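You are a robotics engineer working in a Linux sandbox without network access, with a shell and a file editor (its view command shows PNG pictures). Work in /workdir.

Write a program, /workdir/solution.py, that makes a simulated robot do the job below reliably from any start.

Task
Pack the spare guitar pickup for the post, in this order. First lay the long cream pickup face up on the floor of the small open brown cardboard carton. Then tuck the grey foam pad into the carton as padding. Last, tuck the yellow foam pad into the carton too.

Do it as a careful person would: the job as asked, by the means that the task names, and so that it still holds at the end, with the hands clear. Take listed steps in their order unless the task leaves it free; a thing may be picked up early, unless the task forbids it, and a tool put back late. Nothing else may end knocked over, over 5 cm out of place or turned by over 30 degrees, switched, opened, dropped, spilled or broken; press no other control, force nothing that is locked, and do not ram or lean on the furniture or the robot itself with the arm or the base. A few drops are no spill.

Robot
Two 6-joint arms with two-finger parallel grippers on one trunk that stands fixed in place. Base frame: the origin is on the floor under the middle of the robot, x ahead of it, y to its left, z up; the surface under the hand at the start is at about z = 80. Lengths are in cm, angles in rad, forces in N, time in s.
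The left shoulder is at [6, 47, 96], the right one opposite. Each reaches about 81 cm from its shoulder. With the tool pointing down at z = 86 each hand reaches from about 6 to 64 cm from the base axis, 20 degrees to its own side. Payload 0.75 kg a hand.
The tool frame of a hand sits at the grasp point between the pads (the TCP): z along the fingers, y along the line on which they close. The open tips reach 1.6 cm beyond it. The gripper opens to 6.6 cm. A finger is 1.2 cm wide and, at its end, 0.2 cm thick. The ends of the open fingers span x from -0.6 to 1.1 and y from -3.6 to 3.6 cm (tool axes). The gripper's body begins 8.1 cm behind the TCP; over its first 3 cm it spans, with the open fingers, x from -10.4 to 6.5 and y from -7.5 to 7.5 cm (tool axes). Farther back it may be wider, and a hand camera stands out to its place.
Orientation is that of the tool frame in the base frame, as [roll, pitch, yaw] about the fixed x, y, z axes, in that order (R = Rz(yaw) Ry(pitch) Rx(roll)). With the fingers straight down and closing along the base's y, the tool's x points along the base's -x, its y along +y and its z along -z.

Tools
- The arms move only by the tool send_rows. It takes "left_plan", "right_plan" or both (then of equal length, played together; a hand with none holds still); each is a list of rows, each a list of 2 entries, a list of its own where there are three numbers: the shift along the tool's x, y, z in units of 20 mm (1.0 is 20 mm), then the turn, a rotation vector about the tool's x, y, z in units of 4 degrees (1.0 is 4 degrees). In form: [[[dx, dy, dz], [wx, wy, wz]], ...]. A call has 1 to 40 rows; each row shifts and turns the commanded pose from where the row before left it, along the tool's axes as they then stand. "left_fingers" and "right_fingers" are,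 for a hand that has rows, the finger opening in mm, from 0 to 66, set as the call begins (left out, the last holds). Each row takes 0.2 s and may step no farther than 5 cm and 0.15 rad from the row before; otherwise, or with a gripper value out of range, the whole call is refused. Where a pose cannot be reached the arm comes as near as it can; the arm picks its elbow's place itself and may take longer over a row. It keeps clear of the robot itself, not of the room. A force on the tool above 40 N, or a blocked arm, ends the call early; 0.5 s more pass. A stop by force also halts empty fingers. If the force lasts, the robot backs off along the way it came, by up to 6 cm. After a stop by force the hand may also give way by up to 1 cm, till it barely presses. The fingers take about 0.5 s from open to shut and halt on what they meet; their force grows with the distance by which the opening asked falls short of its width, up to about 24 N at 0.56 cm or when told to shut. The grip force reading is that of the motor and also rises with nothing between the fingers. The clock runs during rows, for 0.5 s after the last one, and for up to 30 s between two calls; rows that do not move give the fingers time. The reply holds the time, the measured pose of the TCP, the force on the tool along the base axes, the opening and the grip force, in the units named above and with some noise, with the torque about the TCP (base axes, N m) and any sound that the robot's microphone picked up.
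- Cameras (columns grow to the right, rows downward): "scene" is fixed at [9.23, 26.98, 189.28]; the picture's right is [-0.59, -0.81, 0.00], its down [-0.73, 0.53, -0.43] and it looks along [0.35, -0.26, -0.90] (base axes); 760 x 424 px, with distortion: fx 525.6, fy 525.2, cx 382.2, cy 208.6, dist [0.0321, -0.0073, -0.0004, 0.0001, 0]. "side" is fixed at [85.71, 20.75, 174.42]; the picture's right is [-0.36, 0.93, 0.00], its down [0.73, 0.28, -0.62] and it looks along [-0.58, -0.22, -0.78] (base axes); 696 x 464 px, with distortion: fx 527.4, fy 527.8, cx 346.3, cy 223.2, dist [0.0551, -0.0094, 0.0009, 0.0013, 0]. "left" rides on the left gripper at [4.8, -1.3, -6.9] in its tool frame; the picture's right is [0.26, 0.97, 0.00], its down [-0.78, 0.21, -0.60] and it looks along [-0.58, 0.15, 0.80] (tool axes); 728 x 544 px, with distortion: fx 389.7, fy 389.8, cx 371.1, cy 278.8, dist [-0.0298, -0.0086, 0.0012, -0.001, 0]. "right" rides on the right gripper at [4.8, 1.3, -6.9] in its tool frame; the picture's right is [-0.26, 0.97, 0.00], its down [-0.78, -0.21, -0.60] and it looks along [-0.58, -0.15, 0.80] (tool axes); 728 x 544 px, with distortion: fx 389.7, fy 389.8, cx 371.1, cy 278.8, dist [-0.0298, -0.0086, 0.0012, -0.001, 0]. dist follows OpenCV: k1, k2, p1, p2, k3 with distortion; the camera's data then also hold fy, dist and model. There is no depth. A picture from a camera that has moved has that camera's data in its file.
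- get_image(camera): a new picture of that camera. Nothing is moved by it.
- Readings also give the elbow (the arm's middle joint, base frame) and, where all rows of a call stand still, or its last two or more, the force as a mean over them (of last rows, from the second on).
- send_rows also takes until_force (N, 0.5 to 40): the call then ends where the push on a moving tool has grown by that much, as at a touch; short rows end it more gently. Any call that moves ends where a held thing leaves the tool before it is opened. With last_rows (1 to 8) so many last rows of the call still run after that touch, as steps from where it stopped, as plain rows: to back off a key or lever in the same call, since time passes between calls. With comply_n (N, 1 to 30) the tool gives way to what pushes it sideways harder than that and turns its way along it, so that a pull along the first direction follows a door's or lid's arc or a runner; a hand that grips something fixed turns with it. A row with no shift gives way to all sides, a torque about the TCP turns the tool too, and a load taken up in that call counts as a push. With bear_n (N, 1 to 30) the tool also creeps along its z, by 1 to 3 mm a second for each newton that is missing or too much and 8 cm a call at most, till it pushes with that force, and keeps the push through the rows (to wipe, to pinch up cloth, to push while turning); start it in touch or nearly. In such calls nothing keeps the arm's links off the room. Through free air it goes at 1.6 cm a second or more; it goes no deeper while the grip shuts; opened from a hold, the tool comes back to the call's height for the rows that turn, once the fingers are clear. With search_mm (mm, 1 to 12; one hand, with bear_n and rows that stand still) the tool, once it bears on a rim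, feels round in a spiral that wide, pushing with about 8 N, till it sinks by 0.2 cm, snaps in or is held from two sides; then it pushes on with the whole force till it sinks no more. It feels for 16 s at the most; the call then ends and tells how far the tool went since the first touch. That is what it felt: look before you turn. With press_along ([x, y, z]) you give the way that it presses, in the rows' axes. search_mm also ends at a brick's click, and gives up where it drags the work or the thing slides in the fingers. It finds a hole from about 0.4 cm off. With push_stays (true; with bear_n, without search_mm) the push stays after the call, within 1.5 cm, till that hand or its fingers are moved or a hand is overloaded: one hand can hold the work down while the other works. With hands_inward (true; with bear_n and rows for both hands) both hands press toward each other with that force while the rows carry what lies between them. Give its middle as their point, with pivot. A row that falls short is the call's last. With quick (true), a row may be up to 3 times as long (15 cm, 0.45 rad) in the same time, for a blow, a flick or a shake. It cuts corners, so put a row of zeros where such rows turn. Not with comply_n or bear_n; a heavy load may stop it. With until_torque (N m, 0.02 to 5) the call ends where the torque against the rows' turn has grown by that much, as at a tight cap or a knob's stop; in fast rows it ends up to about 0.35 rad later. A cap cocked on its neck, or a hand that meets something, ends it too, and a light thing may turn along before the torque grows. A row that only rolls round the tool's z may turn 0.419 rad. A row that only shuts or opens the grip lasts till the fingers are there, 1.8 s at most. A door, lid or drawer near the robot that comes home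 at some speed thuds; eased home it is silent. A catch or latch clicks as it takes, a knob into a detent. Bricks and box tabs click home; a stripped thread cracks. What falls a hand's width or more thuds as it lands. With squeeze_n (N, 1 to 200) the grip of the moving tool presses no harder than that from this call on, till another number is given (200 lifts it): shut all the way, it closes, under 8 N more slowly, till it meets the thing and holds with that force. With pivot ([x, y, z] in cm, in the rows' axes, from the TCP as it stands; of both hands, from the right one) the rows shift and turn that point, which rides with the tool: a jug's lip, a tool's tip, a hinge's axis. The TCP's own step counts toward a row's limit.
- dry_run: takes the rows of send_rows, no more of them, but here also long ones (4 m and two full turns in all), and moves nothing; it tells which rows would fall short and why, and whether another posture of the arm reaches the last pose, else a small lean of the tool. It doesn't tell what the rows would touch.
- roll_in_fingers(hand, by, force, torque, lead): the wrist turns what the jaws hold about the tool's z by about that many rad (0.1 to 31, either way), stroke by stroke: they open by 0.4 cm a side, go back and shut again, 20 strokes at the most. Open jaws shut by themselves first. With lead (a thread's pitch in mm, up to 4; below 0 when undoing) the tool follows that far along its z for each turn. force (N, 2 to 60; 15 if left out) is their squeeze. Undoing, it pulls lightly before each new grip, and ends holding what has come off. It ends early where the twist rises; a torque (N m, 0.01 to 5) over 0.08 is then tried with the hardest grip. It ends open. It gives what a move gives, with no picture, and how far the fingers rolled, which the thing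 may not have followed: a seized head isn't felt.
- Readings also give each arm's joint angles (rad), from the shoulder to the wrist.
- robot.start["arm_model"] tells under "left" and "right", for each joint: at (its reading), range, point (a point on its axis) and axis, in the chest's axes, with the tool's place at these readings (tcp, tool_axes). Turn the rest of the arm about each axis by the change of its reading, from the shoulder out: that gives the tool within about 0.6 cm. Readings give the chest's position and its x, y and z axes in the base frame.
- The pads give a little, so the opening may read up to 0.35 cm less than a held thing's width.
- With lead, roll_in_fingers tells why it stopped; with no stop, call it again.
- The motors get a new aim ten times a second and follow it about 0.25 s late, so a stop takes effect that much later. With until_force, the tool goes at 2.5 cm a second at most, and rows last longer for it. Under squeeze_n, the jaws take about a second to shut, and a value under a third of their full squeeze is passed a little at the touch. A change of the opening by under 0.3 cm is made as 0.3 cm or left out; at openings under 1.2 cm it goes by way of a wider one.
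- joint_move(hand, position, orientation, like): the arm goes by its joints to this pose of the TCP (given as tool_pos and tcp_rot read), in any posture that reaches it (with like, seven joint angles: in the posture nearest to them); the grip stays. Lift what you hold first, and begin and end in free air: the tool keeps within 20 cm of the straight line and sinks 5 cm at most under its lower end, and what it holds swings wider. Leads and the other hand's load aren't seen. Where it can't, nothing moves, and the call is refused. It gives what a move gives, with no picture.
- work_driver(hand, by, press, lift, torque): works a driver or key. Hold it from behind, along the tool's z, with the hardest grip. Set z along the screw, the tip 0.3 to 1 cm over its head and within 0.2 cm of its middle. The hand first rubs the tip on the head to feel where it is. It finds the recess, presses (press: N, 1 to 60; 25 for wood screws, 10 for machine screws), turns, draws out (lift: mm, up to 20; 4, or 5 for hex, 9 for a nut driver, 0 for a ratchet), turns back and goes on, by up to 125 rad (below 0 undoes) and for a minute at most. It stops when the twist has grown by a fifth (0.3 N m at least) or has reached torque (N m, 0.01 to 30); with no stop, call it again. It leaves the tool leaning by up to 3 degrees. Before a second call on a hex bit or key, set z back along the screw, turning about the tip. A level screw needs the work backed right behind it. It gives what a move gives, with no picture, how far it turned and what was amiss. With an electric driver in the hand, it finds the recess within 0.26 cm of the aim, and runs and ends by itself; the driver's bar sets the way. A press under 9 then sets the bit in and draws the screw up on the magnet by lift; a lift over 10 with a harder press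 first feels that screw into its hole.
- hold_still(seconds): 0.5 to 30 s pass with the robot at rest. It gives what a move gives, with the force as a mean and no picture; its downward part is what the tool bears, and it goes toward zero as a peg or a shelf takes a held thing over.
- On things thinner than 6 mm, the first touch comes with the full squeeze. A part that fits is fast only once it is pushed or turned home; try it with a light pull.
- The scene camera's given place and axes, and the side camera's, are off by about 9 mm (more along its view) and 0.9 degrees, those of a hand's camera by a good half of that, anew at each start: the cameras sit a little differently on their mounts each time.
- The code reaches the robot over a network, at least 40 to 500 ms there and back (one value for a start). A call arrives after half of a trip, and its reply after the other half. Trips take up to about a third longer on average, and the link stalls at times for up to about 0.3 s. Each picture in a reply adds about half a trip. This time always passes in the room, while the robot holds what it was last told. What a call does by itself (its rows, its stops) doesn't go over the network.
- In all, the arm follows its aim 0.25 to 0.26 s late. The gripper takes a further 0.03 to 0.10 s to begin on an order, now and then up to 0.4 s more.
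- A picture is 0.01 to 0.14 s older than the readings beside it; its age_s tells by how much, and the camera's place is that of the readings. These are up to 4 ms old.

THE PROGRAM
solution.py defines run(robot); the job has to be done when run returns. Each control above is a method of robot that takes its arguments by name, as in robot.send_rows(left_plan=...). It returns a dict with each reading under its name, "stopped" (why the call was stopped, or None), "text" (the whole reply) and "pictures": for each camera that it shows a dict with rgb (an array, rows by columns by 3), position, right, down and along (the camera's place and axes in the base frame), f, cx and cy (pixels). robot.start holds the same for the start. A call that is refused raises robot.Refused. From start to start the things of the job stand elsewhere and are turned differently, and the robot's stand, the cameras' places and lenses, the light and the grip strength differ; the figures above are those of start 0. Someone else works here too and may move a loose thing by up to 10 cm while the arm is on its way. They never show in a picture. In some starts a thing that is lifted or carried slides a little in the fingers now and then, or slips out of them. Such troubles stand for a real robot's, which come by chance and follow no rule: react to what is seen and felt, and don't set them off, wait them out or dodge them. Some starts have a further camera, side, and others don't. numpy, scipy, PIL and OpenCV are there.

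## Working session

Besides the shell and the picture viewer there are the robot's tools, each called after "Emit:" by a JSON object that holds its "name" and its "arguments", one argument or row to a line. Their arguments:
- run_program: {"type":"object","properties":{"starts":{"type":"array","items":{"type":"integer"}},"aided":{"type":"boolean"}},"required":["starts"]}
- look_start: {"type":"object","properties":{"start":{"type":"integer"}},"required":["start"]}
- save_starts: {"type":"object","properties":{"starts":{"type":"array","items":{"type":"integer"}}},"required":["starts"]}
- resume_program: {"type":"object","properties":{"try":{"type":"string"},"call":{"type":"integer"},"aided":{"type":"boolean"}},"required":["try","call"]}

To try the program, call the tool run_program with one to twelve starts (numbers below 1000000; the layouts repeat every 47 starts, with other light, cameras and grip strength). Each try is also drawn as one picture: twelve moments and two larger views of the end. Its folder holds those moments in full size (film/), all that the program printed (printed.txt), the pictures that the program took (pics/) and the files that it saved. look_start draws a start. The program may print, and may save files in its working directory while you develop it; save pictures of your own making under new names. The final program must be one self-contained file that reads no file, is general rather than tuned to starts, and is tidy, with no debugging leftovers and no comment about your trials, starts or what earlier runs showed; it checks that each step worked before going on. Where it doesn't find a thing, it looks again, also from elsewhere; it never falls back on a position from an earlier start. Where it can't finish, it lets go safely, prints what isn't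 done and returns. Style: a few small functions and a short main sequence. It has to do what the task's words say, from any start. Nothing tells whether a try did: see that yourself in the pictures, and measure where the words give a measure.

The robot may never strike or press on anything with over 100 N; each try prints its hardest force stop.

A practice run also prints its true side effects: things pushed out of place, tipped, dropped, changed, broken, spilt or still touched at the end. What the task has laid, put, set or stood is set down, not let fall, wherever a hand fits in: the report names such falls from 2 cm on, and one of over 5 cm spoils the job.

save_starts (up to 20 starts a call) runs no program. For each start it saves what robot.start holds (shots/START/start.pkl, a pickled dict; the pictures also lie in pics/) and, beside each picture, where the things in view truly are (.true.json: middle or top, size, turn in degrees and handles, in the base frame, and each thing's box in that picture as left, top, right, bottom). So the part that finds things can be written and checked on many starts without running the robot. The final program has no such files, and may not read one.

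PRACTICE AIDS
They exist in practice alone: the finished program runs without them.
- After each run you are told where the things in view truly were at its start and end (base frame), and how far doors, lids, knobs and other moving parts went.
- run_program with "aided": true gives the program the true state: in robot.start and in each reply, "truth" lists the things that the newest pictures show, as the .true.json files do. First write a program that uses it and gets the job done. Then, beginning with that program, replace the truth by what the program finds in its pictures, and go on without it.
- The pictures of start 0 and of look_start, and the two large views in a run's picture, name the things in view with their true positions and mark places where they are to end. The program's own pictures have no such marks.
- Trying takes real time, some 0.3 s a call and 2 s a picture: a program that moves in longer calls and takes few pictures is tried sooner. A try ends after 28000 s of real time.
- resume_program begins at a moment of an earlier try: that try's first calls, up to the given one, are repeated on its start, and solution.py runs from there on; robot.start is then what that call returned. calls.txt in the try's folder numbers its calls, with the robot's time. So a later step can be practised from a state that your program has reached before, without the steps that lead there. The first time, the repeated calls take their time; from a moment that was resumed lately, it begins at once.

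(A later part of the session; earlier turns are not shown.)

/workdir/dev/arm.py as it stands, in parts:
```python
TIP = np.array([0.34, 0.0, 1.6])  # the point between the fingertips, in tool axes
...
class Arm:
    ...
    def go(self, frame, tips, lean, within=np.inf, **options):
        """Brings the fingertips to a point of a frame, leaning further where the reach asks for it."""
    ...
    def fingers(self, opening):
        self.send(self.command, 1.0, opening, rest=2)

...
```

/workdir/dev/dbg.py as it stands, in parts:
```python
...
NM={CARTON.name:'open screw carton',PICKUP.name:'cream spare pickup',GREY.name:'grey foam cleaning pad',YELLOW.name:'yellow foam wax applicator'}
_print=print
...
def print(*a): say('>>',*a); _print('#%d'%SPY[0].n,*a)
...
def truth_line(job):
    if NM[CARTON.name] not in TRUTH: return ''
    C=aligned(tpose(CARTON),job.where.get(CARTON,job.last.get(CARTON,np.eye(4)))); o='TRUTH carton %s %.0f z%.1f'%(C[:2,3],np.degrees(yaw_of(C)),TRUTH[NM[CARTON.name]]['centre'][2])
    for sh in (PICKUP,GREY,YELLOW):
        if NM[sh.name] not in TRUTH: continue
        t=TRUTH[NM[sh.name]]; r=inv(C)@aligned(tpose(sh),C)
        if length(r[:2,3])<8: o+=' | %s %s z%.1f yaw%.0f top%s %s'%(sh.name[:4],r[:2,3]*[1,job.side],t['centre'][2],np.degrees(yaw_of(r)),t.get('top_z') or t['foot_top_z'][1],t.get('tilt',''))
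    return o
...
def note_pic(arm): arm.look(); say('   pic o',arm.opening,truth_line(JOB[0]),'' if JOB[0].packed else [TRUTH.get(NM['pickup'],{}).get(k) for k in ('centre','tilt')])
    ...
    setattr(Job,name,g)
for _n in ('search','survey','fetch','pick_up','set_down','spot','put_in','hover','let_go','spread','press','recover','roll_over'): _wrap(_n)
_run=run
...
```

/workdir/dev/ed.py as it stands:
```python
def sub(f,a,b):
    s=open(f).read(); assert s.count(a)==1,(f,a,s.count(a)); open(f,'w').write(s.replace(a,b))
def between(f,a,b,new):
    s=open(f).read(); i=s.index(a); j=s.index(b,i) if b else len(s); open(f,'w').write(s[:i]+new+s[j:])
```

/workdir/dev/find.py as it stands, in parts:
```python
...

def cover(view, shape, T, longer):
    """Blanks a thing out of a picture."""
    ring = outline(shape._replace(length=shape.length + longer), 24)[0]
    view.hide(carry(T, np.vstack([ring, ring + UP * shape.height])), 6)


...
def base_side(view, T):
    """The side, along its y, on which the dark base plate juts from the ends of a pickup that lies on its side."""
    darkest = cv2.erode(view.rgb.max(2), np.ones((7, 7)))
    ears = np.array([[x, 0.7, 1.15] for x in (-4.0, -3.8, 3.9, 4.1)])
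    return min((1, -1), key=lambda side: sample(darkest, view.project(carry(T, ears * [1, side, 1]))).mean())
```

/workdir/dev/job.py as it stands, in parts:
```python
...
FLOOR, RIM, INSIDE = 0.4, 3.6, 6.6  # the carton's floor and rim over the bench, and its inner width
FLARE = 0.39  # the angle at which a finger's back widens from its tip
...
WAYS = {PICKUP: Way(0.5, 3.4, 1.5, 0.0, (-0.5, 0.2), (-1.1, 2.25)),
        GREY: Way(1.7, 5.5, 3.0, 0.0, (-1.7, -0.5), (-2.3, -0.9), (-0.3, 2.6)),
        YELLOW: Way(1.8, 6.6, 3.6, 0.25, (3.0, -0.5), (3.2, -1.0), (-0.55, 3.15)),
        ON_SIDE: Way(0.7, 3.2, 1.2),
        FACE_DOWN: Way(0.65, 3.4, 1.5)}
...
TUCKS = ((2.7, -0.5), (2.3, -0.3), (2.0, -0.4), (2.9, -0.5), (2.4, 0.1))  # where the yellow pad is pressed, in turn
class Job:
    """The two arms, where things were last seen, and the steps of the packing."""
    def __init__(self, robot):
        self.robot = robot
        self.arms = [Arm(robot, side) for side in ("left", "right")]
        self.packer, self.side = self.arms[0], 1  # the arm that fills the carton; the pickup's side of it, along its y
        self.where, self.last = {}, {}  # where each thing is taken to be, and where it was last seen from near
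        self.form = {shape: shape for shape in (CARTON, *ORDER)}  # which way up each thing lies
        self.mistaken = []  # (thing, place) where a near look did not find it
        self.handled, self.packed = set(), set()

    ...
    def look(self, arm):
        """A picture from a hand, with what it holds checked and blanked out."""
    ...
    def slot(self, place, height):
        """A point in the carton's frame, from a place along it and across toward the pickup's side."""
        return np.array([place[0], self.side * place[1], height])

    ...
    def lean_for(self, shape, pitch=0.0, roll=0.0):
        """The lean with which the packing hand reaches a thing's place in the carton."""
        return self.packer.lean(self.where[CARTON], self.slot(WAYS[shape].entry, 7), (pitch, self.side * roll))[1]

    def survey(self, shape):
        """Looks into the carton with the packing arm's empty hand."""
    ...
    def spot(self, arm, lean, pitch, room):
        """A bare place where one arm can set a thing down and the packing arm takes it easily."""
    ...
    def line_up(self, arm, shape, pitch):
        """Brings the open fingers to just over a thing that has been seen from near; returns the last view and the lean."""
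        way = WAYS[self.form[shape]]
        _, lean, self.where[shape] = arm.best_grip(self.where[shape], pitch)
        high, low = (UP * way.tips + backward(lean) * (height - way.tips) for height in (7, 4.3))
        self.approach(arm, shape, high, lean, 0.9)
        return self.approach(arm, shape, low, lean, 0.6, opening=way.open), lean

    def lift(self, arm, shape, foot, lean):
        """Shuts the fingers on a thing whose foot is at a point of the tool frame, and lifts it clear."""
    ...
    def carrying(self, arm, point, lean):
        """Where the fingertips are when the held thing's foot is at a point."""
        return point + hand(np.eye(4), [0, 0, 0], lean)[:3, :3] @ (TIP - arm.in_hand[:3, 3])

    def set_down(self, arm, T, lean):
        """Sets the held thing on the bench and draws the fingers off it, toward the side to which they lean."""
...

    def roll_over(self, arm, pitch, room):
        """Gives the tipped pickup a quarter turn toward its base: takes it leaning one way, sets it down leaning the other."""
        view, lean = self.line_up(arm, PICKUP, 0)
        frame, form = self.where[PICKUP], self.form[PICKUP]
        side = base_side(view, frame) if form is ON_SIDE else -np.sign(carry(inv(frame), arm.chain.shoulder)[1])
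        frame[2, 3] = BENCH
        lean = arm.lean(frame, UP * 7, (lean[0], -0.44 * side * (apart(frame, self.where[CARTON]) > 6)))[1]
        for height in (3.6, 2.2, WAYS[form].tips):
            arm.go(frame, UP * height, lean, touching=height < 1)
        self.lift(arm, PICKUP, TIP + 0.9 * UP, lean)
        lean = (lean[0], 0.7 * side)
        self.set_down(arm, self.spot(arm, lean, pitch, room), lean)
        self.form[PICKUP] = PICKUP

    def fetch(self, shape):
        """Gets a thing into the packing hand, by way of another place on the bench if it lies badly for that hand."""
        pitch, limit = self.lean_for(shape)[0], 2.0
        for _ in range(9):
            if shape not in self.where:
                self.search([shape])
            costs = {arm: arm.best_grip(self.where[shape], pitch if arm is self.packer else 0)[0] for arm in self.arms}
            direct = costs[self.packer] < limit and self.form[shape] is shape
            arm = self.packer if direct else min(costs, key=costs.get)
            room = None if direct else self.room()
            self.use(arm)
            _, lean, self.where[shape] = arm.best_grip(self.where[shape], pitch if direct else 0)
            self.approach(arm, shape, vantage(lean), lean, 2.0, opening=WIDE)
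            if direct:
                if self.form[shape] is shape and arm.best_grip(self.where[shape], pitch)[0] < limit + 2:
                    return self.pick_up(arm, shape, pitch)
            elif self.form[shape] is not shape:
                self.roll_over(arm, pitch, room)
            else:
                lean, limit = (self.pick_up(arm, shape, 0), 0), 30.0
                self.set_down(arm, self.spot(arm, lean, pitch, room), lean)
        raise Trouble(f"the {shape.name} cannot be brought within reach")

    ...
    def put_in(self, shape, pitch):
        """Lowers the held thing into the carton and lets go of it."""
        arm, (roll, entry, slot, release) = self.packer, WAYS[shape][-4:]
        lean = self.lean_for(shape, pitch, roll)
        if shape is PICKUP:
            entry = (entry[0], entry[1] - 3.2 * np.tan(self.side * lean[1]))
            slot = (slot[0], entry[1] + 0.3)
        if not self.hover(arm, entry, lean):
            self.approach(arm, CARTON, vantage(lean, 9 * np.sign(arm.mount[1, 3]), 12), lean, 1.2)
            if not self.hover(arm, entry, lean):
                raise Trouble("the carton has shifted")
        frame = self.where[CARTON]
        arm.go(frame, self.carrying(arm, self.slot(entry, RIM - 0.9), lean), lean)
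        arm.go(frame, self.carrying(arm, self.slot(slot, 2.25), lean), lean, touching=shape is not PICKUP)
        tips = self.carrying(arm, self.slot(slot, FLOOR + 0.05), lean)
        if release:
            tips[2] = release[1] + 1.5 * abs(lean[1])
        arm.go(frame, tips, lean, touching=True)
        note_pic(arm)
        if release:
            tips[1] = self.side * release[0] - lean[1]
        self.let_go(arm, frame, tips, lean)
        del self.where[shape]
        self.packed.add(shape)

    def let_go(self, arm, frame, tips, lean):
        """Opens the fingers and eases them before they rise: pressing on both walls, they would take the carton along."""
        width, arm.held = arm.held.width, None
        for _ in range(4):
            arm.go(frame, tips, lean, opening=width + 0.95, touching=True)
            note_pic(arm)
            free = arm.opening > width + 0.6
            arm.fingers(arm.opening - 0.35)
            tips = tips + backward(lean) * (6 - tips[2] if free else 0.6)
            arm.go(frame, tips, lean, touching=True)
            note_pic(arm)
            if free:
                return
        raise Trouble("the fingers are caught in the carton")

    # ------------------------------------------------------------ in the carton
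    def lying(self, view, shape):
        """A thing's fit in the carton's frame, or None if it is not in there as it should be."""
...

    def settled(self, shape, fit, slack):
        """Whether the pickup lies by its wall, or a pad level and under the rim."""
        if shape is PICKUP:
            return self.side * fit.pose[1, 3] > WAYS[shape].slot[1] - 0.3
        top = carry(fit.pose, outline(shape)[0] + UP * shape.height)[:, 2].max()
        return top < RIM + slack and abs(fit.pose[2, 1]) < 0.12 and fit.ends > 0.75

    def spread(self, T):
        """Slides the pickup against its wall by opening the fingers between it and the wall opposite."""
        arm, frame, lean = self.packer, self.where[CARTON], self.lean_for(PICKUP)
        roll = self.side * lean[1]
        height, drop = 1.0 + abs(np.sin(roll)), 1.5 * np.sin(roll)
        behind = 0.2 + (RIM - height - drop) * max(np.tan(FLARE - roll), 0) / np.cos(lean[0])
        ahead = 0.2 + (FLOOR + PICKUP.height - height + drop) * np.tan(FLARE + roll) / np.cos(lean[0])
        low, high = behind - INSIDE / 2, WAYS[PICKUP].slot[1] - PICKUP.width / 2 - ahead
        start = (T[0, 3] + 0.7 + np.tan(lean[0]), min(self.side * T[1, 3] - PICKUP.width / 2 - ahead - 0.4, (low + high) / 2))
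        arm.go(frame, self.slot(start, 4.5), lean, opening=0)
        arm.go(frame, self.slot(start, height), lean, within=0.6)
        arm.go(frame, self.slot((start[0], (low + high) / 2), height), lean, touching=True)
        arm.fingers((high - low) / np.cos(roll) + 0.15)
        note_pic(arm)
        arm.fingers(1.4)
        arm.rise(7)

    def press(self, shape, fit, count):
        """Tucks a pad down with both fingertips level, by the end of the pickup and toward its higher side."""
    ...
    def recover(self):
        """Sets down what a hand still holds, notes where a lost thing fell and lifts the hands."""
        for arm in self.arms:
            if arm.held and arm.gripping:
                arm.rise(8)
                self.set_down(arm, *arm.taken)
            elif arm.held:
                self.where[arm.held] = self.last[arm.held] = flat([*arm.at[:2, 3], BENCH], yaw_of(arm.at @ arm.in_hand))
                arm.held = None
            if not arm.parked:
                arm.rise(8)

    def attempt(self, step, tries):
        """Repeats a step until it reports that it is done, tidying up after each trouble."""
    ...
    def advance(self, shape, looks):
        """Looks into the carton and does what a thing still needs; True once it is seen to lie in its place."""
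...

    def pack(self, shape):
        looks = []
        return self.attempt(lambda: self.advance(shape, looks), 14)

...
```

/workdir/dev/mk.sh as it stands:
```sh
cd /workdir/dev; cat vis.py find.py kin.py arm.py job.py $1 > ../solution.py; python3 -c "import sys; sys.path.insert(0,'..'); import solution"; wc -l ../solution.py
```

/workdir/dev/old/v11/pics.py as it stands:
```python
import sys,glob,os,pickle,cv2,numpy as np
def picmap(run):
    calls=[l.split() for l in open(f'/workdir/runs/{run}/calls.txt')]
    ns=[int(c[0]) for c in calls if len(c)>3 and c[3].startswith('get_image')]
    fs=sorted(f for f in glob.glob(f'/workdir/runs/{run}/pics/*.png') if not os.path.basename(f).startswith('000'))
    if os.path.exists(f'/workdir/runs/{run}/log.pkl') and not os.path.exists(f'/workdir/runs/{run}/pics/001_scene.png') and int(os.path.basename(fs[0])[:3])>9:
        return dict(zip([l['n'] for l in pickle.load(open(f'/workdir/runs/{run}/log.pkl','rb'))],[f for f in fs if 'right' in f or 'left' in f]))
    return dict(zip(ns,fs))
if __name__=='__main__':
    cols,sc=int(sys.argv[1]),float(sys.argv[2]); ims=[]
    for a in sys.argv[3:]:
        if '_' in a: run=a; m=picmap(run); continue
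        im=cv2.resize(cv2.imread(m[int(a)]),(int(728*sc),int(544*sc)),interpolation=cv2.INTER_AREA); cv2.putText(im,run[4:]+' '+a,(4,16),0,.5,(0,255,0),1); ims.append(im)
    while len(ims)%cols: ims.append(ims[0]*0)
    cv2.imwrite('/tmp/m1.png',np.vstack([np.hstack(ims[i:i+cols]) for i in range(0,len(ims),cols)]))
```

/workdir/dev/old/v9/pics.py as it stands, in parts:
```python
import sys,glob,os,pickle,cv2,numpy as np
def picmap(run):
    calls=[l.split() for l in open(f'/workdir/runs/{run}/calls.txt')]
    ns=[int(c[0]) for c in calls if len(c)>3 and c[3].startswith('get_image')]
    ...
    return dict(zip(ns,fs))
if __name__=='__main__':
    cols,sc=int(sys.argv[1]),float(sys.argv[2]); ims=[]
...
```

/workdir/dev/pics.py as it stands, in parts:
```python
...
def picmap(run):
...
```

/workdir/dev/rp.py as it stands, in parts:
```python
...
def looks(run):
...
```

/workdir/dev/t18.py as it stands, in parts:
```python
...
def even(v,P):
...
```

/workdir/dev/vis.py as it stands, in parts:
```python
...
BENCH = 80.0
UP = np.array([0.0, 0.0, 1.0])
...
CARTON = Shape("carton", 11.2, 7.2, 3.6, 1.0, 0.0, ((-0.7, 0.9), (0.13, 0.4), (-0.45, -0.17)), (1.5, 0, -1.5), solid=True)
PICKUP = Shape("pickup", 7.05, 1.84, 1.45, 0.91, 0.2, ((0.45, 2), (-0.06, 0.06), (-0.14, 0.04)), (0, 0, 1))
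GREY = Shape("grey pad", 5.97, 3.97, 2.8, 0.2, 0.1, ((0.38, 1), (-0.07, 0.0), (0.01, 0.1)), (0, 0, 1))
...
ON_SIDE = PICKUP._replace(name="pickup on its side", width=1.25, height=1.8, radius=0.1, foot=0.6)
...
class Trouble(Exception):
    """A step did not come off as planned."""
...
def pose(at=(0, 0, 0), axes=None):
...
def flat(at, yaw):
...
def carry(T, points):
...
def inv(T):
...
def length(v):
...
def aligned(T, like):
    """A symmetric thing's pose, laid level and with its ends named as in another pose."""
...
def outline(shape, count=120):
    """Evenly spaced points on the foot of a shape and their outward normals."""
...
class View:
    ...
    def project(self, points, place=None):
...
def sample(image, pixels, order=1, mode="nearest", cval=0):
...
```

```bash
cd /workdir/dev; python3 - <<'E'
import sys; sys.path.insert(0,'.')
from ed import *
sub('find.py','''def cover(view''','''def even(view, shape, T):
    """Whether a pad's top is lit alike from end to end; it is not where a tipped pad's side was taken for part of it."""
    strips = np.array([[[x, y, shape.height] for y in (-1.5, -0.5, 0.5, 1.5)] for x in (-1.5, 0, 1.5)])
    light = sample(view.rgb[..., 1], view.project(carry(T, strips))).mean(1)
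    return light.min() > 0.9 * light.max()


def cover(view''')
between('job.py','    def roll_over(self','    def fetch(self','''    def pinch(self, arm, lean):
        """Takes the pickup with the hand leaning as asked or, in the carton, away from the nearer wall."""
        frame, way = self.where[PICKUP], WAYS[self.form[PICKUP]]
        middle = carry(inv(frame), self.where[CARTON][:3, 3])
        frame[2, 3], opening = BENCH, way.open
        if length(middle[:2]) < 6:
            frame[2, 3], opening, lean = BENCH + FLOOR, 2.8, (lean[0], np.clip(0.3 * middle[1], -FLARE, FLARE))
        lean = arm.lean(frame, UP * 7, lean)[1]
        for height in (3.6, 2.2, way.tips):
            arm.go(frame, UP * height, lean, opening=opening, touching=height < 1)
        self.lift(arm, PICKUP, TIP + (way.tips + 0.2) * UP, lean)
        return lean[0]

    def roll_over(self, arm, pitch, room):
        """Gives the tipped pickup a quarter turn toward its base: takes it leaning one way, sets it down leaning the other."""
        view, lean = self.line_up(arm, PICKUP, 0)
        frame, form = self.where[PICKUP], self.form[PICKUP]
        side = base_side(view, frame) if form is ON_SIDE else -np.sign(carry(inv(frame), arm.chain.shoulder)[1])
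        lean = (self.pinch(arm, (lean[0], -0.44 * side)), 0.7 * side)
        self.set_down(arm, self.spot(arm, lean, pitch, room), lean)
        self.form[PICKUP] = PICKUP

''')
sub('job.py','''        del self.where[shape]
        self.packed.add(shape)
''','''        del self.where[shape]
        self.packed.add(shape)
        self.fallen.discard(shape)
''')
sub('job.py','self.handled, self.packed = set(), set()','self.handled, self.fallen, self.packed = set(), set(), set()')
sub('job.py','''                arm.held = None
            if not arm.parked''','''                self.fallen.add(arm.held)
                arm.held = None
            if not arm.parked''')
between('job.py','    def settled(self','    def spread(self','''    def settled(self, view, shape, fit, slack):
        """Whether the pickup lies by its wall, or a pad level and under the rim."""
        if shape is PICKUP:
            return self.side * fit.pose[1, 3] > WAYS[shape].slot[1] - 0.3
        top = carry(fit.pose, outline(shape)[0] + UP * shape.height)[:, 2].max()
        level = abs(fit.pose[2, 1]) < 0.12 and (shape is GREY or even(view, shape, self.where[CARTON] @ fit.pose))
        return top < RIM + slack and level and fit.ends > 0.75

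    def lay_again(self, T):
        """Takes the pickup up where it fell into the carton and lays it down properly."""
        self.where[PICKUP], self.form[PICKUP] = self.where[CARTON] @ aligned(T, np.eye(4)), PICKUP
        lean = self.line_up(self.packer, PICKUP, self.lean_for(PICKUP)[0])[1]
        self.put_in(PICKUP, self.pinch(self.packer, lean))

''')
between('job.py','        self.packed.add(shape)\n        if fit and self.settled','    def pack(self','''        self.packed.add(shape)
        dropped = shape is PICKUP and shape in self.fallen and count < 3
        if fit and not dropped and self.settled(view, shape, fit, 0.3 * max(count, 1)):
            return True
        if fit and count >= len(TUCKS):
            print(f"The {shape.name} is in the carton, but will not settle any further.")
            return True
        looks.append(fit)
        if dropped:
            self.lay_again(fit.pose)
        elif shape is PICKUP:
            self.spread(fit.pose)
        else:
            self.press(shape, fit, count % len(TUCKS))
        return False

''')
sub('dbg.py',"'recover','roll_over')","'recover','roll_over','pinch','lay_again')")
E
cat > x5.py <<'E'

import random
DROPS=[3]
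_hover=Job.hover
def _h(self,arm,place,lean):
    shape=arm.held
    if shape is PICKUP and DROPS[0] and (DROPS[0]==3 or PICKUP not in self.fallen):
        DROPS[0]-=1
        rnd=random.Random(int(abs(self.robot.start['right_tool_pos'][0])*100)+DROPS[0])
        off=(rnd.uniform(-1,1),rnd.choice((-1,1))*rnd.uniform(*[(1.5,2.1),(1.0,1.6),(0,1.0)][DROPS[0]]))
        frame=self.where[CARTON]@flat([0,0,0],rnd.uniform(-.1,.1))
        arm.go(frame,self.carrying(arm,self.slot(off,RIM+3),lean),lean)
        arm.go(frame,self.carrying(arm,self.slot(off,RIM+2.2),lean),lean,within=.4)
        note_pic(arm); z=TRUTH[NM[shape.name]]['centre'][2]
        arm.fingers(shape.width+1.0); arm.fingers(1.5); note_pic(arm)
        _print('#%d DROP'%SPY[0].n,z,truth_line(self)[5:])
        raise Trouble('fake')
    return _hover(self,arm,place,lean)
Job.hover=_h
_put=Job.put_in
def _p(self,shape,pitch):
    _put(self,shape,pitch); self.packer.look(); _print('#%d LAID'%SPY[0].n,truth_line(self)[5:])
    while DROPS[0]:
        self.survey(PICKUP); fit=self.lying(self.survey(PICKUP),PICKUP)
        self.lay_again(fit.pose)
Job.put_in=_p
_pack=Job.pack
Job.pack=lambda self,shape: all([_pack(self,shape)]) if shape is PICKUP else True
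Job.attempt.__defaults__=None
E
sh mk.sh "dbg.py x5.py"
```

```text
1146 ../solution.py
```

```bash
cd /workdir/dev; python3 - <<'E'
from ed import *
between('x5.py','    while DROPS[0]:',None,'''Job.put_in=_p
_sp=Job.spread
Job.spread=lambda self,T: self.lay_again(T) if DROPS[0] else _sp(self,T)
def _pack(self,shape):
    if shape is not PICKUP: return True
    L={}
    return self.attempt(lambda: self.advance(shape,L.setdefault(DROPS[0],[])),20)
Job.pack=_pack
''')
E
sh mk.sh "dbg.py x5.py"
```

```text
1147 ../solution.py
```

Emit:
{"name": "run_program", "arguments": {
  "starts": [5,4,11],
  "aided": true
}}

```text
start 5: the program ran to its end; ended at 414 s after 301 calls; force stops 0; side effects: screw box was pushed out of place; screw box was dropped, not set down; picture: runs/023_start5/film.png
truly, at the start (base frame, cm): cream spare pickup middle [25.7, -11.5, 80.7], turned -61.0 degrees; screw box top [41.5, -1.7, 80.4], turned 62.0 degrees; grey foam cleaning pad middle [39.0, 11.0, 81.4]; open screw carton middle [41.5, -1.7, 81.8], turned 62.0 degrees; yellow foam wax applicator middle [35.9, -15.5, 81.4]; nine volt battery middle [31.5, 9.2, 80.8], turned -90.0 degrees; white index card middle [58.0, 1.0, 80.0], turned -90.0 degrees; red test probe middle [64.5, 25.0, 80.6], turned -90.0 degrees; rubber stamp middle [55.0, -31.0, 83.9], turned -90.0 degrees; black test probe middle [64.5, 33.0, 80.6], turned -90.0 degrees; maple finish sample middle [62.0, -13.0, 80.6], turned -86.0 degrees
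truly, at the end (base frame, cm): cream spare pickup middle [25.1, -3.6, 81.1], turned -116.0 degrees; screw box top [27.5, -3.8, 80.4], turned 64.0 degrees; grey foam cleaning pad middle [39.0, 11.0, 81.4]; open screw carton middle [27.5, -3.8, 81.8], turned 64.0 degrees; yellow foam wax applicator middle [35.9, -15.5, 81.4]; ink pad lid middle [53.5, -41.5, 81.4], turned to -0.0 degrees (shut 0.0, open 115.0); black ink pad middle [53.7, -41.5, 80.6], turned -90.0 degrees; second tuning peg middle [59.9, 50.1, 83.3], turned to 0.0 degrees (shut 0.0, open 360.0); third tuning peg middle [59.9, 46.7, 83.3], turned to 0.0 degrees (shut 0.0, open 360.0); rubber stamp middle [55.0, -31.0, 83.9], turned -90.0 degrees; mahogany offcut middle [63.0, -54.0, 82.2], turned -90.0 degrees
truly, parts that move: third tuning peg turns from 0 (shut) to 360 (open) degrees: 0 at the start, 0 to 0 on the way, 0 at the end; first tuning peg turns from 0 (shut) to 360 (open) degrees: 0 at the start, 0 to 0 on the way, 0 at the end; ink pad lid turns from 0 (shut) to 115 (open) degrees: -0 at the start, -0 to -0 on the way, -0 at the end; control plate tone knob turns from 0 (shut) to 300 (open) degrees: 0 at the start, 0 to 0 on the way, 0 at the end; second tuning peg turns from 0 (shut) to 360 (open) degrees: 0 at the start, 0 to 0 on the way, 0 at the end; second string post turns from 0 (shut) to 360 (open) degrees: 0 at the start, 0 to 0 on the way, 0 at the end; third string post turns from 0 (shut) to 360 (open) degrees: 0 at the start, 0 to 0 on the way, 0 at the end; first string post turns from 0 (shut) to 360 (open) degrees: 0 at the start, 0 to 0 on the way, 0 at the end
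#24 DROP 86.3  carton [41.5 -1.7] 62 z81.8 | pick [-0.52  1.19] z81.1 yaw-3 top81.9 0
#24 Trying again: fake
#54 LAID  carton [41.3 -1.3] 62 z81.8 | pick [-0.91  0.65] z81.1 yaw0 top81.9 0
#73 DROP 86.4  carton [41.2 -1.3] 64 z81.8 | pick [ 0.88 -1.13] z81.1 yaw-4 top81.9 0
#73 Trying again: fake
#86 Trying again: the right arm stopped: stopped in row 3 (right hand): the held thing left the tool; the commanded pose is now the measured one
#114 LAID  carton [41.2 -1.3] 64 z81.8 | pick [-1.07  0.59] z81.1 yaw-0 top81.9 0
#133 DROP 85.8  carton [41.  -1.7] 64 z81.8 | pick [ 0.43 -1.79] z81.1 yaw-5 top81.9 0
#133 Trying again: fake
#147 Trying again: the pickup is not in the fingers
#161 Trying again: the pickup is not in the fingers
#164 Trying again: the carton is not where it was
#173 Trying again: the carton is not where it was
#198 Trying again: the carton is nowhere to be seen
#223 Trying again: the carton is not where it was
#248 Trying again: the carton is nowhere to be seen
#288 LAID  carton [27.8 -4. ] 63 z81.8 | pick [-0.99  0.84] z81.1 yaw1 top81.9 0
end t414 right TRUTH carton [27.5 -3.8] 64 z81.8 | pick [-0.87  2.24] z81.1 yaw-0 top81.9 0

start 4: the program ran to its end; ended at 306 s after 254 calls; force stops 0; side effects: none; picture: runs/023_start4/film.png
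truly, at the start (base frame, cm): cream spare pickup middle [30.5, -1.5, 80.7], turned -141.0 degrees; screw box top [47.9, 15.5, 80.4], turned -65.0 degrees; grey foam cleaning pad middle [30.4, 26.8, 81.4]; open screw carton middle [47.9, 15.5, 81.8], turned -65.0 degrees; yellow foam wax applicator middle [46.7, -13.9, 81.4]; nine volt battery middle [31.5, 15.9, 80.8], turned -90.0 degrees; white index card middle [58.0, -14.0, 80.0], turned -90.0 degrees; maple finish sample middle [62.0, -28.0, 80.6], turned -86.0 degrees; red test probe middle [64.5, 10.0, 80.6], turned -90.0 degrees; third tuning peg middle [59.8, 31.7, 83.3], turned to 0.0 degrees (shut 0.0, open 360.0); third string post middle [62.9, 31.7, 85.7], turned to 0.0 degrees (shut 0.0, open 360.0)
truly, at the end (base frame, cm): cream spare pickup middle [44.3, 15.2, 81.1], turned -67.0 degrees; screw box top [46.7, 15.4, 80.4], turned -67.0 degrees; grey foam cleaning pad middle [30.4, 26.8, 81.4]; open screw carton middle [46.7, 15.4, 81.8], turned -67.0 degrees; yellow foam wax applicator middle [46.7, -13.9, 81.4]; ink pad lid middle [53.5, -56.5, 81.4], turned to -0.0 degrees (shut 0.0, open 115.0); rubber stamp middle [55.0, -46.0, 83.9], turned -90.0 degrees; black ink pad middle [53.7, -56.5, 80.6], turned -90.0 degrees; nine volt battery middle [31.5, 15.9, 80.8], turned -90.0 degrees; first tuning peg middle [59.8, 38.5, 83.3], turned to 0.0 degrees (shut 0.0, open 360.0); second tuning peg middle [59.8, 35.1, 83.3], turned to 0.0 degrees (shut 0.0, open 360.0); third tuning peg middle [59.8, 31.7, 83.3], turned to 0.0 degrees (shut 0.0, open 360.0); second string post middle [62.9, 35.1, 85.7], turned to 0.0 degrees (shut 0.0, open 360.0)
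truly, parts that move: third tuning peg turns from 0 (shut) to 360 (open) degrees: 0 at the start, 0 to 0 on the way, 0 at the end; third string post turns from 0 (shut) to 360 (open) degrees: 0 at the start, 0 to 0 on the way, 0 at the end; first tuning peg turns from 0 (shut) to 360 (open) degrees: 0 at the start, 0 to 0 on the way, 0 at the end; second tuning peg turns from 0 (shut) to 360 (open) degrees: 0 at the start, 0 to 0 on the way, 0 at the end; first string post turns from 0 (shut) to 360 (open) degrees: 0 at the start, 0 to 0 on the way, 0 at the end; second string post turns from 0 (shut) to 360 (open) degrees: 0 at the start, 0 to 0 on the way, 0 at the end; ink pad lid turns from 0 (shut) to 115 (open) degrees: -0 at the start, -0 to -0 on the way, -0 at the end; sixth string post turns from 0 (shut) to 360 (open) degrees: -0 at the start, -0 to -0 on the way, -0 at the end
#30 DROP 86.5  carton [47.9 15.5] -65 z81.8 | pick [-0.65  0.69] z81.1 yaw4 top81.9 0
#30 Trying again: fake
#58 LAID  carton [47.8 15.4] -66 z81.8 | pick [-1.    0.76] z81.1 yaw1 top81.9 0
#77 DROP 87.1  carton [47.4 15.5] -66 z81.8 | pick [-0.39 -1.82] z81.1 yaw-6 top81.9 0
#77 Trying again: fake
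#105 LAID  carton [47.3 15.5] -67 z81.8 | pick [-1.06  0.96] z81.1 yaw-0 top81.9 0
#124 DROP 87.1  carton [46.9 15.4] -67 z81.8 | pick [ 0.9  -1.36] z81.1 yaw7 top81.9 180
#124 Trying again: fake
#145 Trying again: the pickup is not in the fingers
#164 Trying again: the pickup is not in the fingers
#241 LAID  carton [46.9 15.5] -67 z81.8 | pick [-0.94  0.69] z81.1 yaw-1 top81.9 0
end t306 left TRUTH carton [46.7 15.4] -67 z81.8 | pick [-0.75  2.29] z81.1 yaw-0 top81.9 0

start 11: the program ran to its end; ended at 246 s after 193 calls; force stops 1, the hardest at 40 N; side effects: none; picture: runs/023_start11/film.png
truly, at the start (base frame, cm): cream spare pickup middle [34.3, -38.8, 80.7], turned 117.0 degrees; screw box top [48.2, -10.4, 80.4], turned -62.0 degrees; grey foam cleaning pad middle [36.7, 0.6, 81.4]; open screw carton middle [48.2, -10.4, 81.8], turned -62.0 degrees; yellow foam wax applicator middle [44.1, -40.4, 81.4]; first tuning peg middle [59.8, 28.5, 83.3], turned to 0.0 degrees (shut 0.0, open 360.0); cork-faced neck rest middle [65.0, 40.0, 81.8], turned -90.0 degrees; second tuning peg middle [59.8, 25.1, 83.3], turned to 0.0 degrees (shut 0.0, open 360.0); third tuning peg middle [59.8, 21.7, 83.3], turned to 0.0 degrees (shut 0.0, open 360.0); rubber stamp middle [55.0, -56.0, 83.9], turned -90.0 degrees; maple finish sample middle [62.0, -38.0, 80.6], turned -86.0 degrees; sixth tuning peg middle [70.2, 21.7, 83.3], turned to -0.0 degrees (shut 0.0, open 360.0); white index card middle [58.0, -24.0, 80.0], turned -90.0 degrees
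truly, at the end (base frame, cm): cream spare pickup middle [47.1, -11.9, 81.1], turned -67.0 degrees; screw box top [48.8, -10.0, 80.4], turned -66.0 degrees; grey foam cleaning pad middle [36.7, 0.6, 81.4]; open screw carton middle [48.8, -10.0, 81.8], turned -66.0 degrees; yellow foam wax applicator middle [44.1, -40.4, 81.4]; rubber stamp middle [55.0, -56.0, 83.9], turned -90.0 degrees; ink pad lid middle [53.5, -66.5, 81.4], turned to -0.0 degrees (shut 0.0, open 115.0); black ink pad middle [53.7, -66.5, 80.6], turned -90.0 degrees
truly, parts that move: first tuning peg turns from 0 (shut) to 360 (open) degrees: 0 at the start, 0 to 0 on the way, 0 at the end; second tuning peg turns from 0 (shut) to 360 (open) degrees: 0 at the start, 0 to 0 on the way, 0 at the end; third tuning peg turns from 0 (shut) to 360 (open) degrees: 0 at the start, 0 to 0 on the way, 0 at the end; sixth tuning peg turns from 0 (shut) to 360 (open) degrees: -0 at the start, -0 to -0 on the way, -0 at the end; ink pad lid turns from 0 (shut) to 115 (open) degrees: -0 at the start, -0 to -0 on the way, -0 at the end; control plate tone knob turns from 0 (shut) to 300 (open) degrees: 0 at the start, 0 to 0 on the way, 0 at the end; control plate volume knob turns from 0 (shut) to 300 (open) degrees: 0 at the start, 0 to 0 on the way, 0 at the end; third string post turns from 0 (shut) to 360 (open) degrees: 0 at the start, 0 to 0 on the way, 0 at the end
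#24 DROP 86.3  carton [ 48.2 -10.4] 118 z81.8 | pick [0.86 0.34] z81.1 yaw-4 top81.9 0
#24 Trying again: fake
#52 LAID  carton [ 47.9 -10.8] 117 z81.8 | pick [-1.02  0.63] z81.1 yaw-0 top81.9 0
#71 DROP 87.0  carton [ 47.9 -10.7] 117 z81.8 | pick [-0.01 -1.57] z81.1 yaw-0 top81.9 0
#71 Trying again: fake
#99 LAID  carton [ 47.9 -10.7] 117 z81.8 | pick [-1.02  0.63] z81.1 yaw-1 top81.9 0
#118 DROP 86.6  carton [ 47.9 -10.5] 118 z81.8 | pick [-0.4   2.02] z81.1 yaw-1 top81.9 0
#118 Trying again: fake
#132 Trying again: the pickup is not in the fingers
#145 Trying again: the right arm stopped: stopped in row 1 (right hand): the force on the tool passed its limit at 40 N (the readings are from after the stop); the commanded pose is now the measured one
#180 LAID  carton [ 48.9 -10. ] 114 z81.8 | pick [-1.07  0.8 ] z81.1 yaw-1 top81.9 0
end t246 right TRUTH carton [ 48.8 -10. ] 114 z81.8 | pick [-1.04  2.33] z81.1 yaw-1 top81.9 0
```

```bash
cd /workdir/dev; awk '{n=substr($1,2)+0} n>=136 && n<=163' ../runs/023_start5/log.txt | cut -c1-210; echo; awk '{n=substr($1,2)+0} n>=122 && n<=147' ../runs/023_start11/log.txt | grep "^#" | cut -c1-200; python3 - <<'E'
from pics import picmap
print([n for n in picmap('023_start5') if 136<n<165],[n for n in picmap('023_start11') if 120<n<160])
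E
```

```text
#136 t151    fit rec carton [40.82 -1.8  80.12] yaw 66 tilt 0.3 e1.00 s1.00 seen0.90 col0.98
#136 t151    fit rec pickup [42.5  -2.23 80.92] yaw 61 tilt 2.9 e1.00 s1.00 seen1.00 col0.76
#136 t151    lying pickup (array([ 0.25, -1.74,  0.8 ]), array([-3., -1.])) droop [-2.52  0.8   0.  ] TRUTH carton [41.  -1.7] 64 z81.8 | pick [ 0.43 -1.79] z81.1 yaw-5 top81.9 0
#136 t151 == lay_again 
#137 t153    r to [42.28 -2.63 87.92] err [-0.22 -0.31  0.04] rot 0.6 tilt 4 F [-16. -19.  -2.] o 6.6 0.0
#138 t153    fit rec pickup [42.74 -2.19 80.62] yaw 61 tilt 0.3 e1.00 s1.00 seen1.00 col0.76
#139 t154    r to [42.61 -2.42 84.92] err [0.11 0.13 0.15] rot 0.4 tilt 4 F [3. 4. 6.] o 3.4 0.0
#140 t154    fit rec pickup [42.81 -2.23 80.6 ] yaw 61 tilt 0.1 e1.00 s1.00 seen1.00 col0.86
#140 t154 == pinch right 
#141 t156    r to [42.81 -2.23 84.  ] err [-0.16 -0.03 -0.42] rot 0.7 tilt 22 F [14. 21. -3.] o 2.81 0.0
#142 t157    r to [42.81 -2.23 82.6 ] err [ 0.02 -0.04 -0.25] rot 0.2 tilt 22 F [-12. -18.   1.] o 2.81 0.1
#143 t159    r to [42.81 -2.23 80.9 ] err [0.07 0.15 0.4 ] rot 0.2 tilt 22 F [2. 3. 4.] o 2.81 0.2
#145 t160    hold pickup [-0.56  0.32 -0.38] [23.  1.  0.] e1.00 s0.99 col0.54 in_hand [0.34 0.   2.3 ] true [0.4  0.05 1.72] 0
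#146 t162    r to [42.92 -2.06 86.  ] err [0.12 0.33 0.18] rot 0.5 tilt 23 F [ 1.  1. -8.] o 1.5 0.0
#147 t162 >> Trying again: the pickup is not in the fingers
#147 t162 == recover
#148 t164    r to [43.05 -1.72 88.  ] err [ 0.08 -0.02  0.1 ] rot 0.3 tilt 23 F [-1. -1. -8.] o 1.5 0.1
#148 t164 == survey pickup
#149 t165    r to [39.79 -4.02 91.12] err [0.12 0.18 0.24] rot 0.9 tilt 0 F [ 9. 11. -4.] o 6.58 0.0
#150 t165    fit rec carton [40.8  -1.7  80.08] yaw 66 tilt 0.5 e1.00 s1.00 seen0.93 col0.97
#150 t165    fit rec pickup [42.71 -2.36 80.55] yaw 62 tilt 2.9 e1.00 s1.00 seen1.00 col0.79
#150 t165    lying pickup (array([ 0.24, -1.94,  0.48]), array([-1., -3.])) droop [-2.91  0.99  0.  ] TRUTH carton [41.1 -1.7] 64 z81.8 | pick [ 0.25 -1.88] z81.1 yaw-4 top81.9 0
#150 t165 == lay_again 
#151 t168    r to [42.5  -2.76 87.55] err [-0.16 -0.16  0.08] rot 0.1 tilt 4 F [ -9. -11.   1.] o 6.58 0.0
#152 t168    fit rec pickup [42.83 -2.43 80.54] yaw 61 tilt 0.3 e1.00 s1.00 seen1.00 col0.82
#153 t169    r to [42.7  -2.67 84.84] err [-0.22 -0.15 -0.3 ] rot 0.7 tilt 4 F [2. 3. 6.] o 3.38 0.1
#154 t169    fit rec pickup [42.81 -2.46 80.59] yaw 61 tilt 0.3 e1.00 s1.00 seen1.00 col0.79
#154 t169 == pinch right 
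#155 t171    r to [42.81 -2.46 84.  ] err [0.08 0.11 0.54] rot 0.3 tilt 22 F [16. 24. -2.] o 2.76 0.0
#156 t173    r to [42.81 -2.46 82.6 ] err [ 0.1  -0.05  0.06] rot 0.6 tilt 22 F [-1. -1.  8.] o 2.81 1.2
#157 t174    r to [42.81 -2.46 80.9 ] err [0.68 0.07 1.4 ] rot 1.5 tilt 22 F [-1.  0.  8.] o 2.81 0.0
#159 t175    hold pickup [-1.54 -0.1   0.73] [-0. 10.  0.] e0.00 s0.54 col0.36 in_hand [0.34 0.   2.3 ] true [0.21 1.2  2.44] 2
#160 t178    r to [43.88 -2.56 86.  ] err [-0.09  0.48  0.3 ] rot 0.9 tilt 24 F [  3.   3. -10.] o 1.47 0.1
#161 t178 >> Trying again: the pickup is not in the fingers
#161 t178 == recover
#162 t179    r to [43.79 -2.08 88.  ] err [0.09 0.06 0.03] rot 0.3 tilt 24 F [ 0. -1. -9.] o 1.47 0.2
#162 t179 == survey pickup
#163 t181    r to [39.83 -4.07 91.07] err [-0.03  0.03  0.03] rot 0.4 tilt 0 F [ 1.  2. -8.] o 4.6 0.0

#122 t155    r to [ 46.23 -11.51  87.49] err [ 0.03 -0.08 -0.32] rot 0.3 tilt 0 F [23. 19.  0.] o 6.6 0.2
#123 t155    fit rec pickup [ 46.2  -11.6   80.47] yaw 114 tilt 0.2 e1.00 s1.00 seen1.00 col0.79
#124 t157    r to [ 46.2  -11.6   84.77] err [-0.03  0.07  0.54] rot 0.4 tilt 0 F [5. 4. 8.] o 3.41 0.0
#125 t157    fit rec pickup [ 46.17 -11.6   80.45] yaw 114 tilt 0.3 e1.00 s1.00 seen1.00 col0.79
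#125 t157 == pinch right 
#126 t159    r to [ 46.17 -11.6   84.  ] err [-0.13 -0.06 -0.64] rot 0.5 tilt 14 F [-25. -18.  -1.] o 2.79 0.1
#127 t160    r to [ 46.17 -11.6   82.6 ] err [0.15 0.12 0.68] rot 0.6 tilt 14 F [-23. -17.   5.] o 2.85 1.2
#128 t162    r to [ 46.17 -11.6   80.9 ] err [0.6  0.49 2.27] rot 2.1 tilt 14 F [12.  7. 32.] o 3.04 7.8
#130 t163    hold pickup [0.41 0.19 0.27] [ 26. -14.   4.] e0.45 s0.50 col0.28 in_hand [0.34 0.   2.3 ] true [ 0.87 -0.8   3.6 ] 0
#131 t166    r to [ 46.72 -10.99  86.  ] err [0.17 0.   0.04] rot 0.7 tilt 13 F [14. 10. -4.] o 1.52 0.2
#132 t166 >> Trying again: the pickup is not in the fingers
#132 t166 == recover
#133 t168    r to [ 46.89 -10.99  88.  ] err [-0.06 -0.04 -0.14] rot 0.3 tilt 13 F [ -4.  -2. -10.] o 1.52 0.0
#133 t168 == survey pickup
#134 t169    r to [ 48.95 -12.58  91.03] err [0.2  0.33 0.28] rot 1.1 tilt 0 F [27. 22.  3.] o 6.54 0.1
#135 t169    fit rec carton [49.05 -9.43 80.04] yaw 115 tilt 0.2 e1.00 s1.00 seen1.00 col1.00
#136 t171    r to [ 50.06 -11.73  91.03] err [-0.13 -0.05 -0.46] rot 0.9 tilt 2 F [-24. -20.  -6.] o 6.54 0.1
#137 t171    fit rec carton [48.97 -9.42 80.04] yaw 115 tilt 0.2 e1.00 s1.00 seen1.00 col0.96
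#137 t171    fit rec pickup [ 47.14 -10.68  80.4 ] yaw 114 tilt 1.0 e1.00 s1.00 seen1.00 col0.78
#137 t171    lying pickup (array([-0.36,  2.21,  0.37]), array([ 1., -0.])) droop [-0.65  1.39  0.  ] TRUTH carton [49.  -9.6] 118 z81.8 | pick [-0.44  2.16] z81.1 yaw-1 top81.9 0
#137 t171 == lay_again 
#138 t173    r to [ 47.14 -10.68  87.4 ] err [ 0.1  -0.11  0.02] rot 0.5 tilt 0 F [24. 20. -1.] o 6.54 0.1
#139 t173    fit rec pickup [ 47.12 -10.82  80.48] yaw 114 tilt 0.2 e1.00 s1.00 seen1.00 col0.82
#140 t175    r to [ 47.12 -10.82  84.78] err [-0.16  0.11  0.01] rot 0.5 tilt 0 F [5. 4. 6.] o 3.35 0.1
#141 t175    fit rec pickup [ 47.11 -10.82  80.46] yaw 114 tilt 0.3 e1.00 s1.00 seen1.00 col0.83
#141 t175 == pinch right 
#142 t177    r to [ 47.11 -10.82  84.  ] err [ 0.03 -0.12 -0.35] rot 0.5 tilt 16 F [-21. -14.   0.] o 2.76 0.2
#143 t178    r to [ 47.11 -10.82  82.6 ] err [0.23 0.02 0.76] rot 0.5 tilt 16 F [11.  7. 12.] o 2.82 1.8
#144 t180    r to [ 47.11 -10.82  80.9 ] err [0.37 0.18 2.38] rot 1.8 tilt 16 F [-10. -12.  27.] o 2.94 5.3
#145 t181 TEXT clock: 181.1
#145 t181 >> Trying again: the right arm stopped: stopped in row 1 (right hand): the force on the tool passed its limit at 40 N (the readings are from after the stop); the commanded pose is now the me
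#145 t181 == recover
#146 t183    r to [ 47.37 -10.52  88.  ] err [ 0.06 -0.03  0.23] rot 0.6 tilt 15 F [-3. -1. -9.] o 1.89 0.1
#146 t183 == set_down right  
#147 t185    r to [ 47.28 -10.9   86.57] err [-0.1   0.09 -0.4 ] rot 0.5 tilt 16 F [26. 20. -1.] o 1.89 0.0
[138, 140, 145, 147, 150, 152, 154, 159, 161, 164] [121, 123, 125, 130, 132, 135, 137, 139, 141, 151, 155, 157, 159]
```

```bash
cd /workdir/dev; python3 pics.py 3 0.6 023_start5 145 159 161 164 023_start11 130 132; awk '{n=substr($1,2)+0} n>=30 && n<=46' ../runs/023_start5/log.txt | grep -A6 pinch | cut -c1-170;  awk '{n=substr($1,2)+0} n>=77 && n<=92' ../runs/023_start4/log.txt | grep -A6 pinch | cut -c1-170
```

```text
#31 t38 == pinch right 
#32 t39    r to [40.11 -1.69 84.  ] err [0.18 0.11 0.05] rot 0.9 tilt 18 F [-20. -18.  -1.] o 2.81 0.0
#33 t40    r to [40.11 -1.69 82.6 ] err [ 0.03 -0.03 -0.3 ] rot 0.5 tilt 18 F [3. 3. 5.] o 2.81 0.0
#34 t42    r to [40.11 -1.69 80.9 ] err [ 0.   -0.05  0.3 ] rot 0.3 tilt 18 F [-16. -18.   5.] o 2.76 0.1
#36 t44    hold pickup [ 0.38 -0.18  0.3 ] [-13.  -2.  -1.] e1.00 s1.00 col0.44 in_hand [0.34 0.   2.3 ] true [-0.    0.14  1.75] 4
#37 t46    r to [40.18 -1.59 86.  ] err [-0.09  0.04  0.07] rot 0.5 tilt 18 F [ 1. -2. -9.] o 1.73 12.6
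#38 t46    hold pickup [ 0.2  -0.07  0.51] [-5. -2.  0.] e0.68 s0.94 col0.61 in_hand [0.34 0.   2.3 ] true [-0.06 -0.03  1.69] 19
#84 t96 == pinch left 
#85 t97    l to [48.73 16.65 84.  ] err [-0.11 -0.13  0.13] rot 0.4 tilt 22 F [ 16. -14.  -4.] o 2.77 0.0
#86 t99    l to [48.73 16.65 82.6 ] err [ 0.08 -0.09  0.25] rot 0.5 tilt 22 F [ 1. -2.  6.] o 2.77 0.0
#87 t100    l to [48.73 16.65 80.9 ] err [ 0.02  0.07 -0.06] rot 0.2 tilt 22 F [-8.  9.  4.] o 2.75 0.0
#89 t102    hold pickup [-0.6  -0.3   0.05] [-21.  -3.  -1.] e1.00 s1.00 col0.54 in_hand [0.34 0.   2.3 ] true [ 0.15 -0.04  1.2 ] 1
#90 t104    l to [48.81 16.74 86.  ] err [-0.06  0.09 -0.31] rot 0.6 tilt 22 F [-0.  0. -9.] o 1.82 15.6
#91 t104    hold pickup [-0.55 -0.23 -0.13] [-13.  -4.  -0.] e1.00 s0.99 col0.99 in_hand [0.34 0.   2.3 ] true [0.2  0.08 1.4 ] 10
```

View /tmp/m1.png

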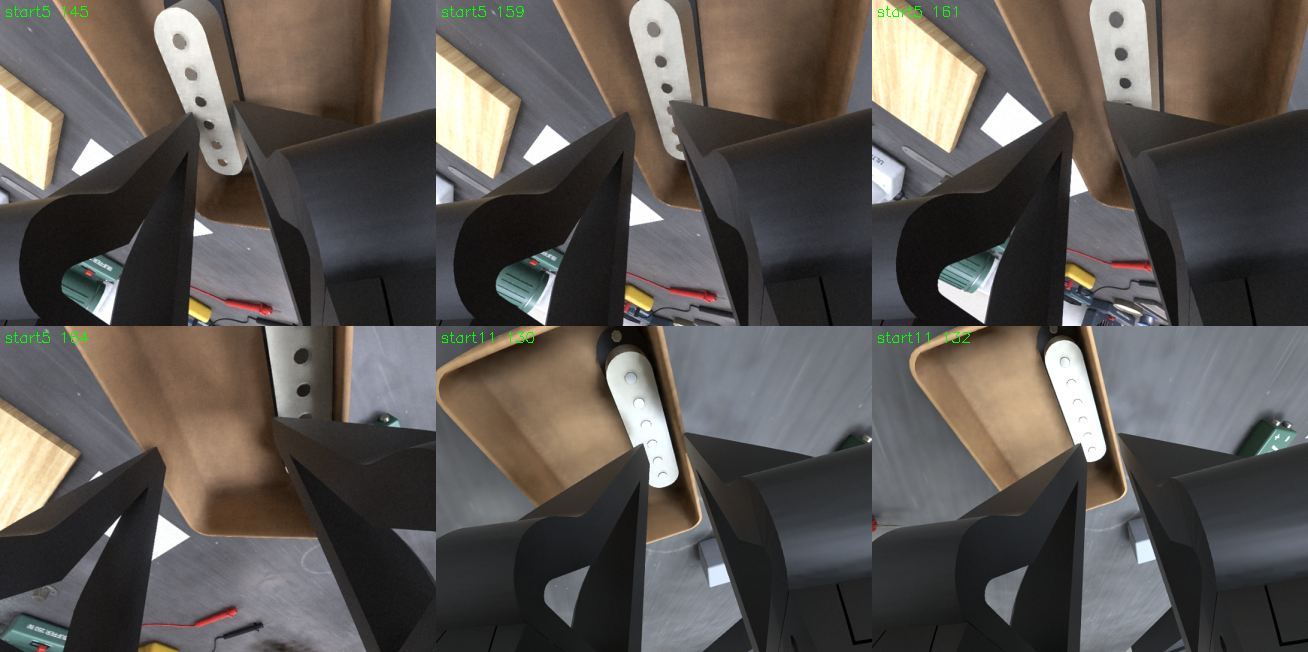

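```bash
cd /workdir/dev; python3 - <<'E'
from ed import *
between('job.py','    def pinch(self','    def roll_over(self','''    def pinch(self, arm, lean):
        """Takes the pickup with the hand leaning as asked or, in the carton, away from the nearer wall."""
        frame, way = self.where[PICKUP], WAYS[self.form[PICKUP]]
        middle = carry(inv(frame), self.where[CARTON][:3, 3])
        frame[2, 3], opening, aside = BENCH, way.open, 0.0
        if length(middle[:2]) < 6:
            frame[2, 3], opening, aside = BENCH + FLOOR / 2, 2.8, np.clip(0.12 * middle[1], -0.25, 0.25)
            lean = (lean[0], 1.2 * aside)
        lean = arm.lean(frame, UP * 7, lean)[1]
        for height in (3.9, 3.1, 2.1):
            arm.go(frame, [0, aside, height], lean, opening=opening)
        if carry(inv(frame) @ arm.at, TIP)[2] > 2.7:
            raise Trouble("a finger is blocked on its way down to the pickup")
        arm.go(frame, [0, aside, way.tips], lean, touching=True)
        self.lift(arm, PICKUP, TIP + (way.tips + 0.2) * UP, lean)
        return lean[0]

''')
between('job.py','    def lay_again(self','    def spread(self','''    def lay_again(self, T):
        """Takes the pickup up where it fell into the carton and lays it down properly, if a finger fits in by the wall."""
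        if abs(T[1, 3]) > 1.9:
            print("The pickup fell into the carton and lies face up, too near the wall to be taken up again.")
            self.fallen.discard(PICKUP)
            return
        self.where[PICKUP], self.form[PICKUP] = self.where[CARTON] @ aligned(T, np.eye(4)), PICKUP
        lean = self.line_up(self.packer, PICKUP, self.lean_for(PICKUP)[0])[1]
        self.put_in(PICKUP, self.pinch(self.packer, lean))

''')
sub('x5.py','[(1.5,2.1),(1.0,1.6),(0,1.0)]','[(1.5,1.9),(1.3,1.8),(1.0,1.6)]')
E
sh mk.sh "dbg.py x5.py"
```

```text
1155 ../solution.py
```

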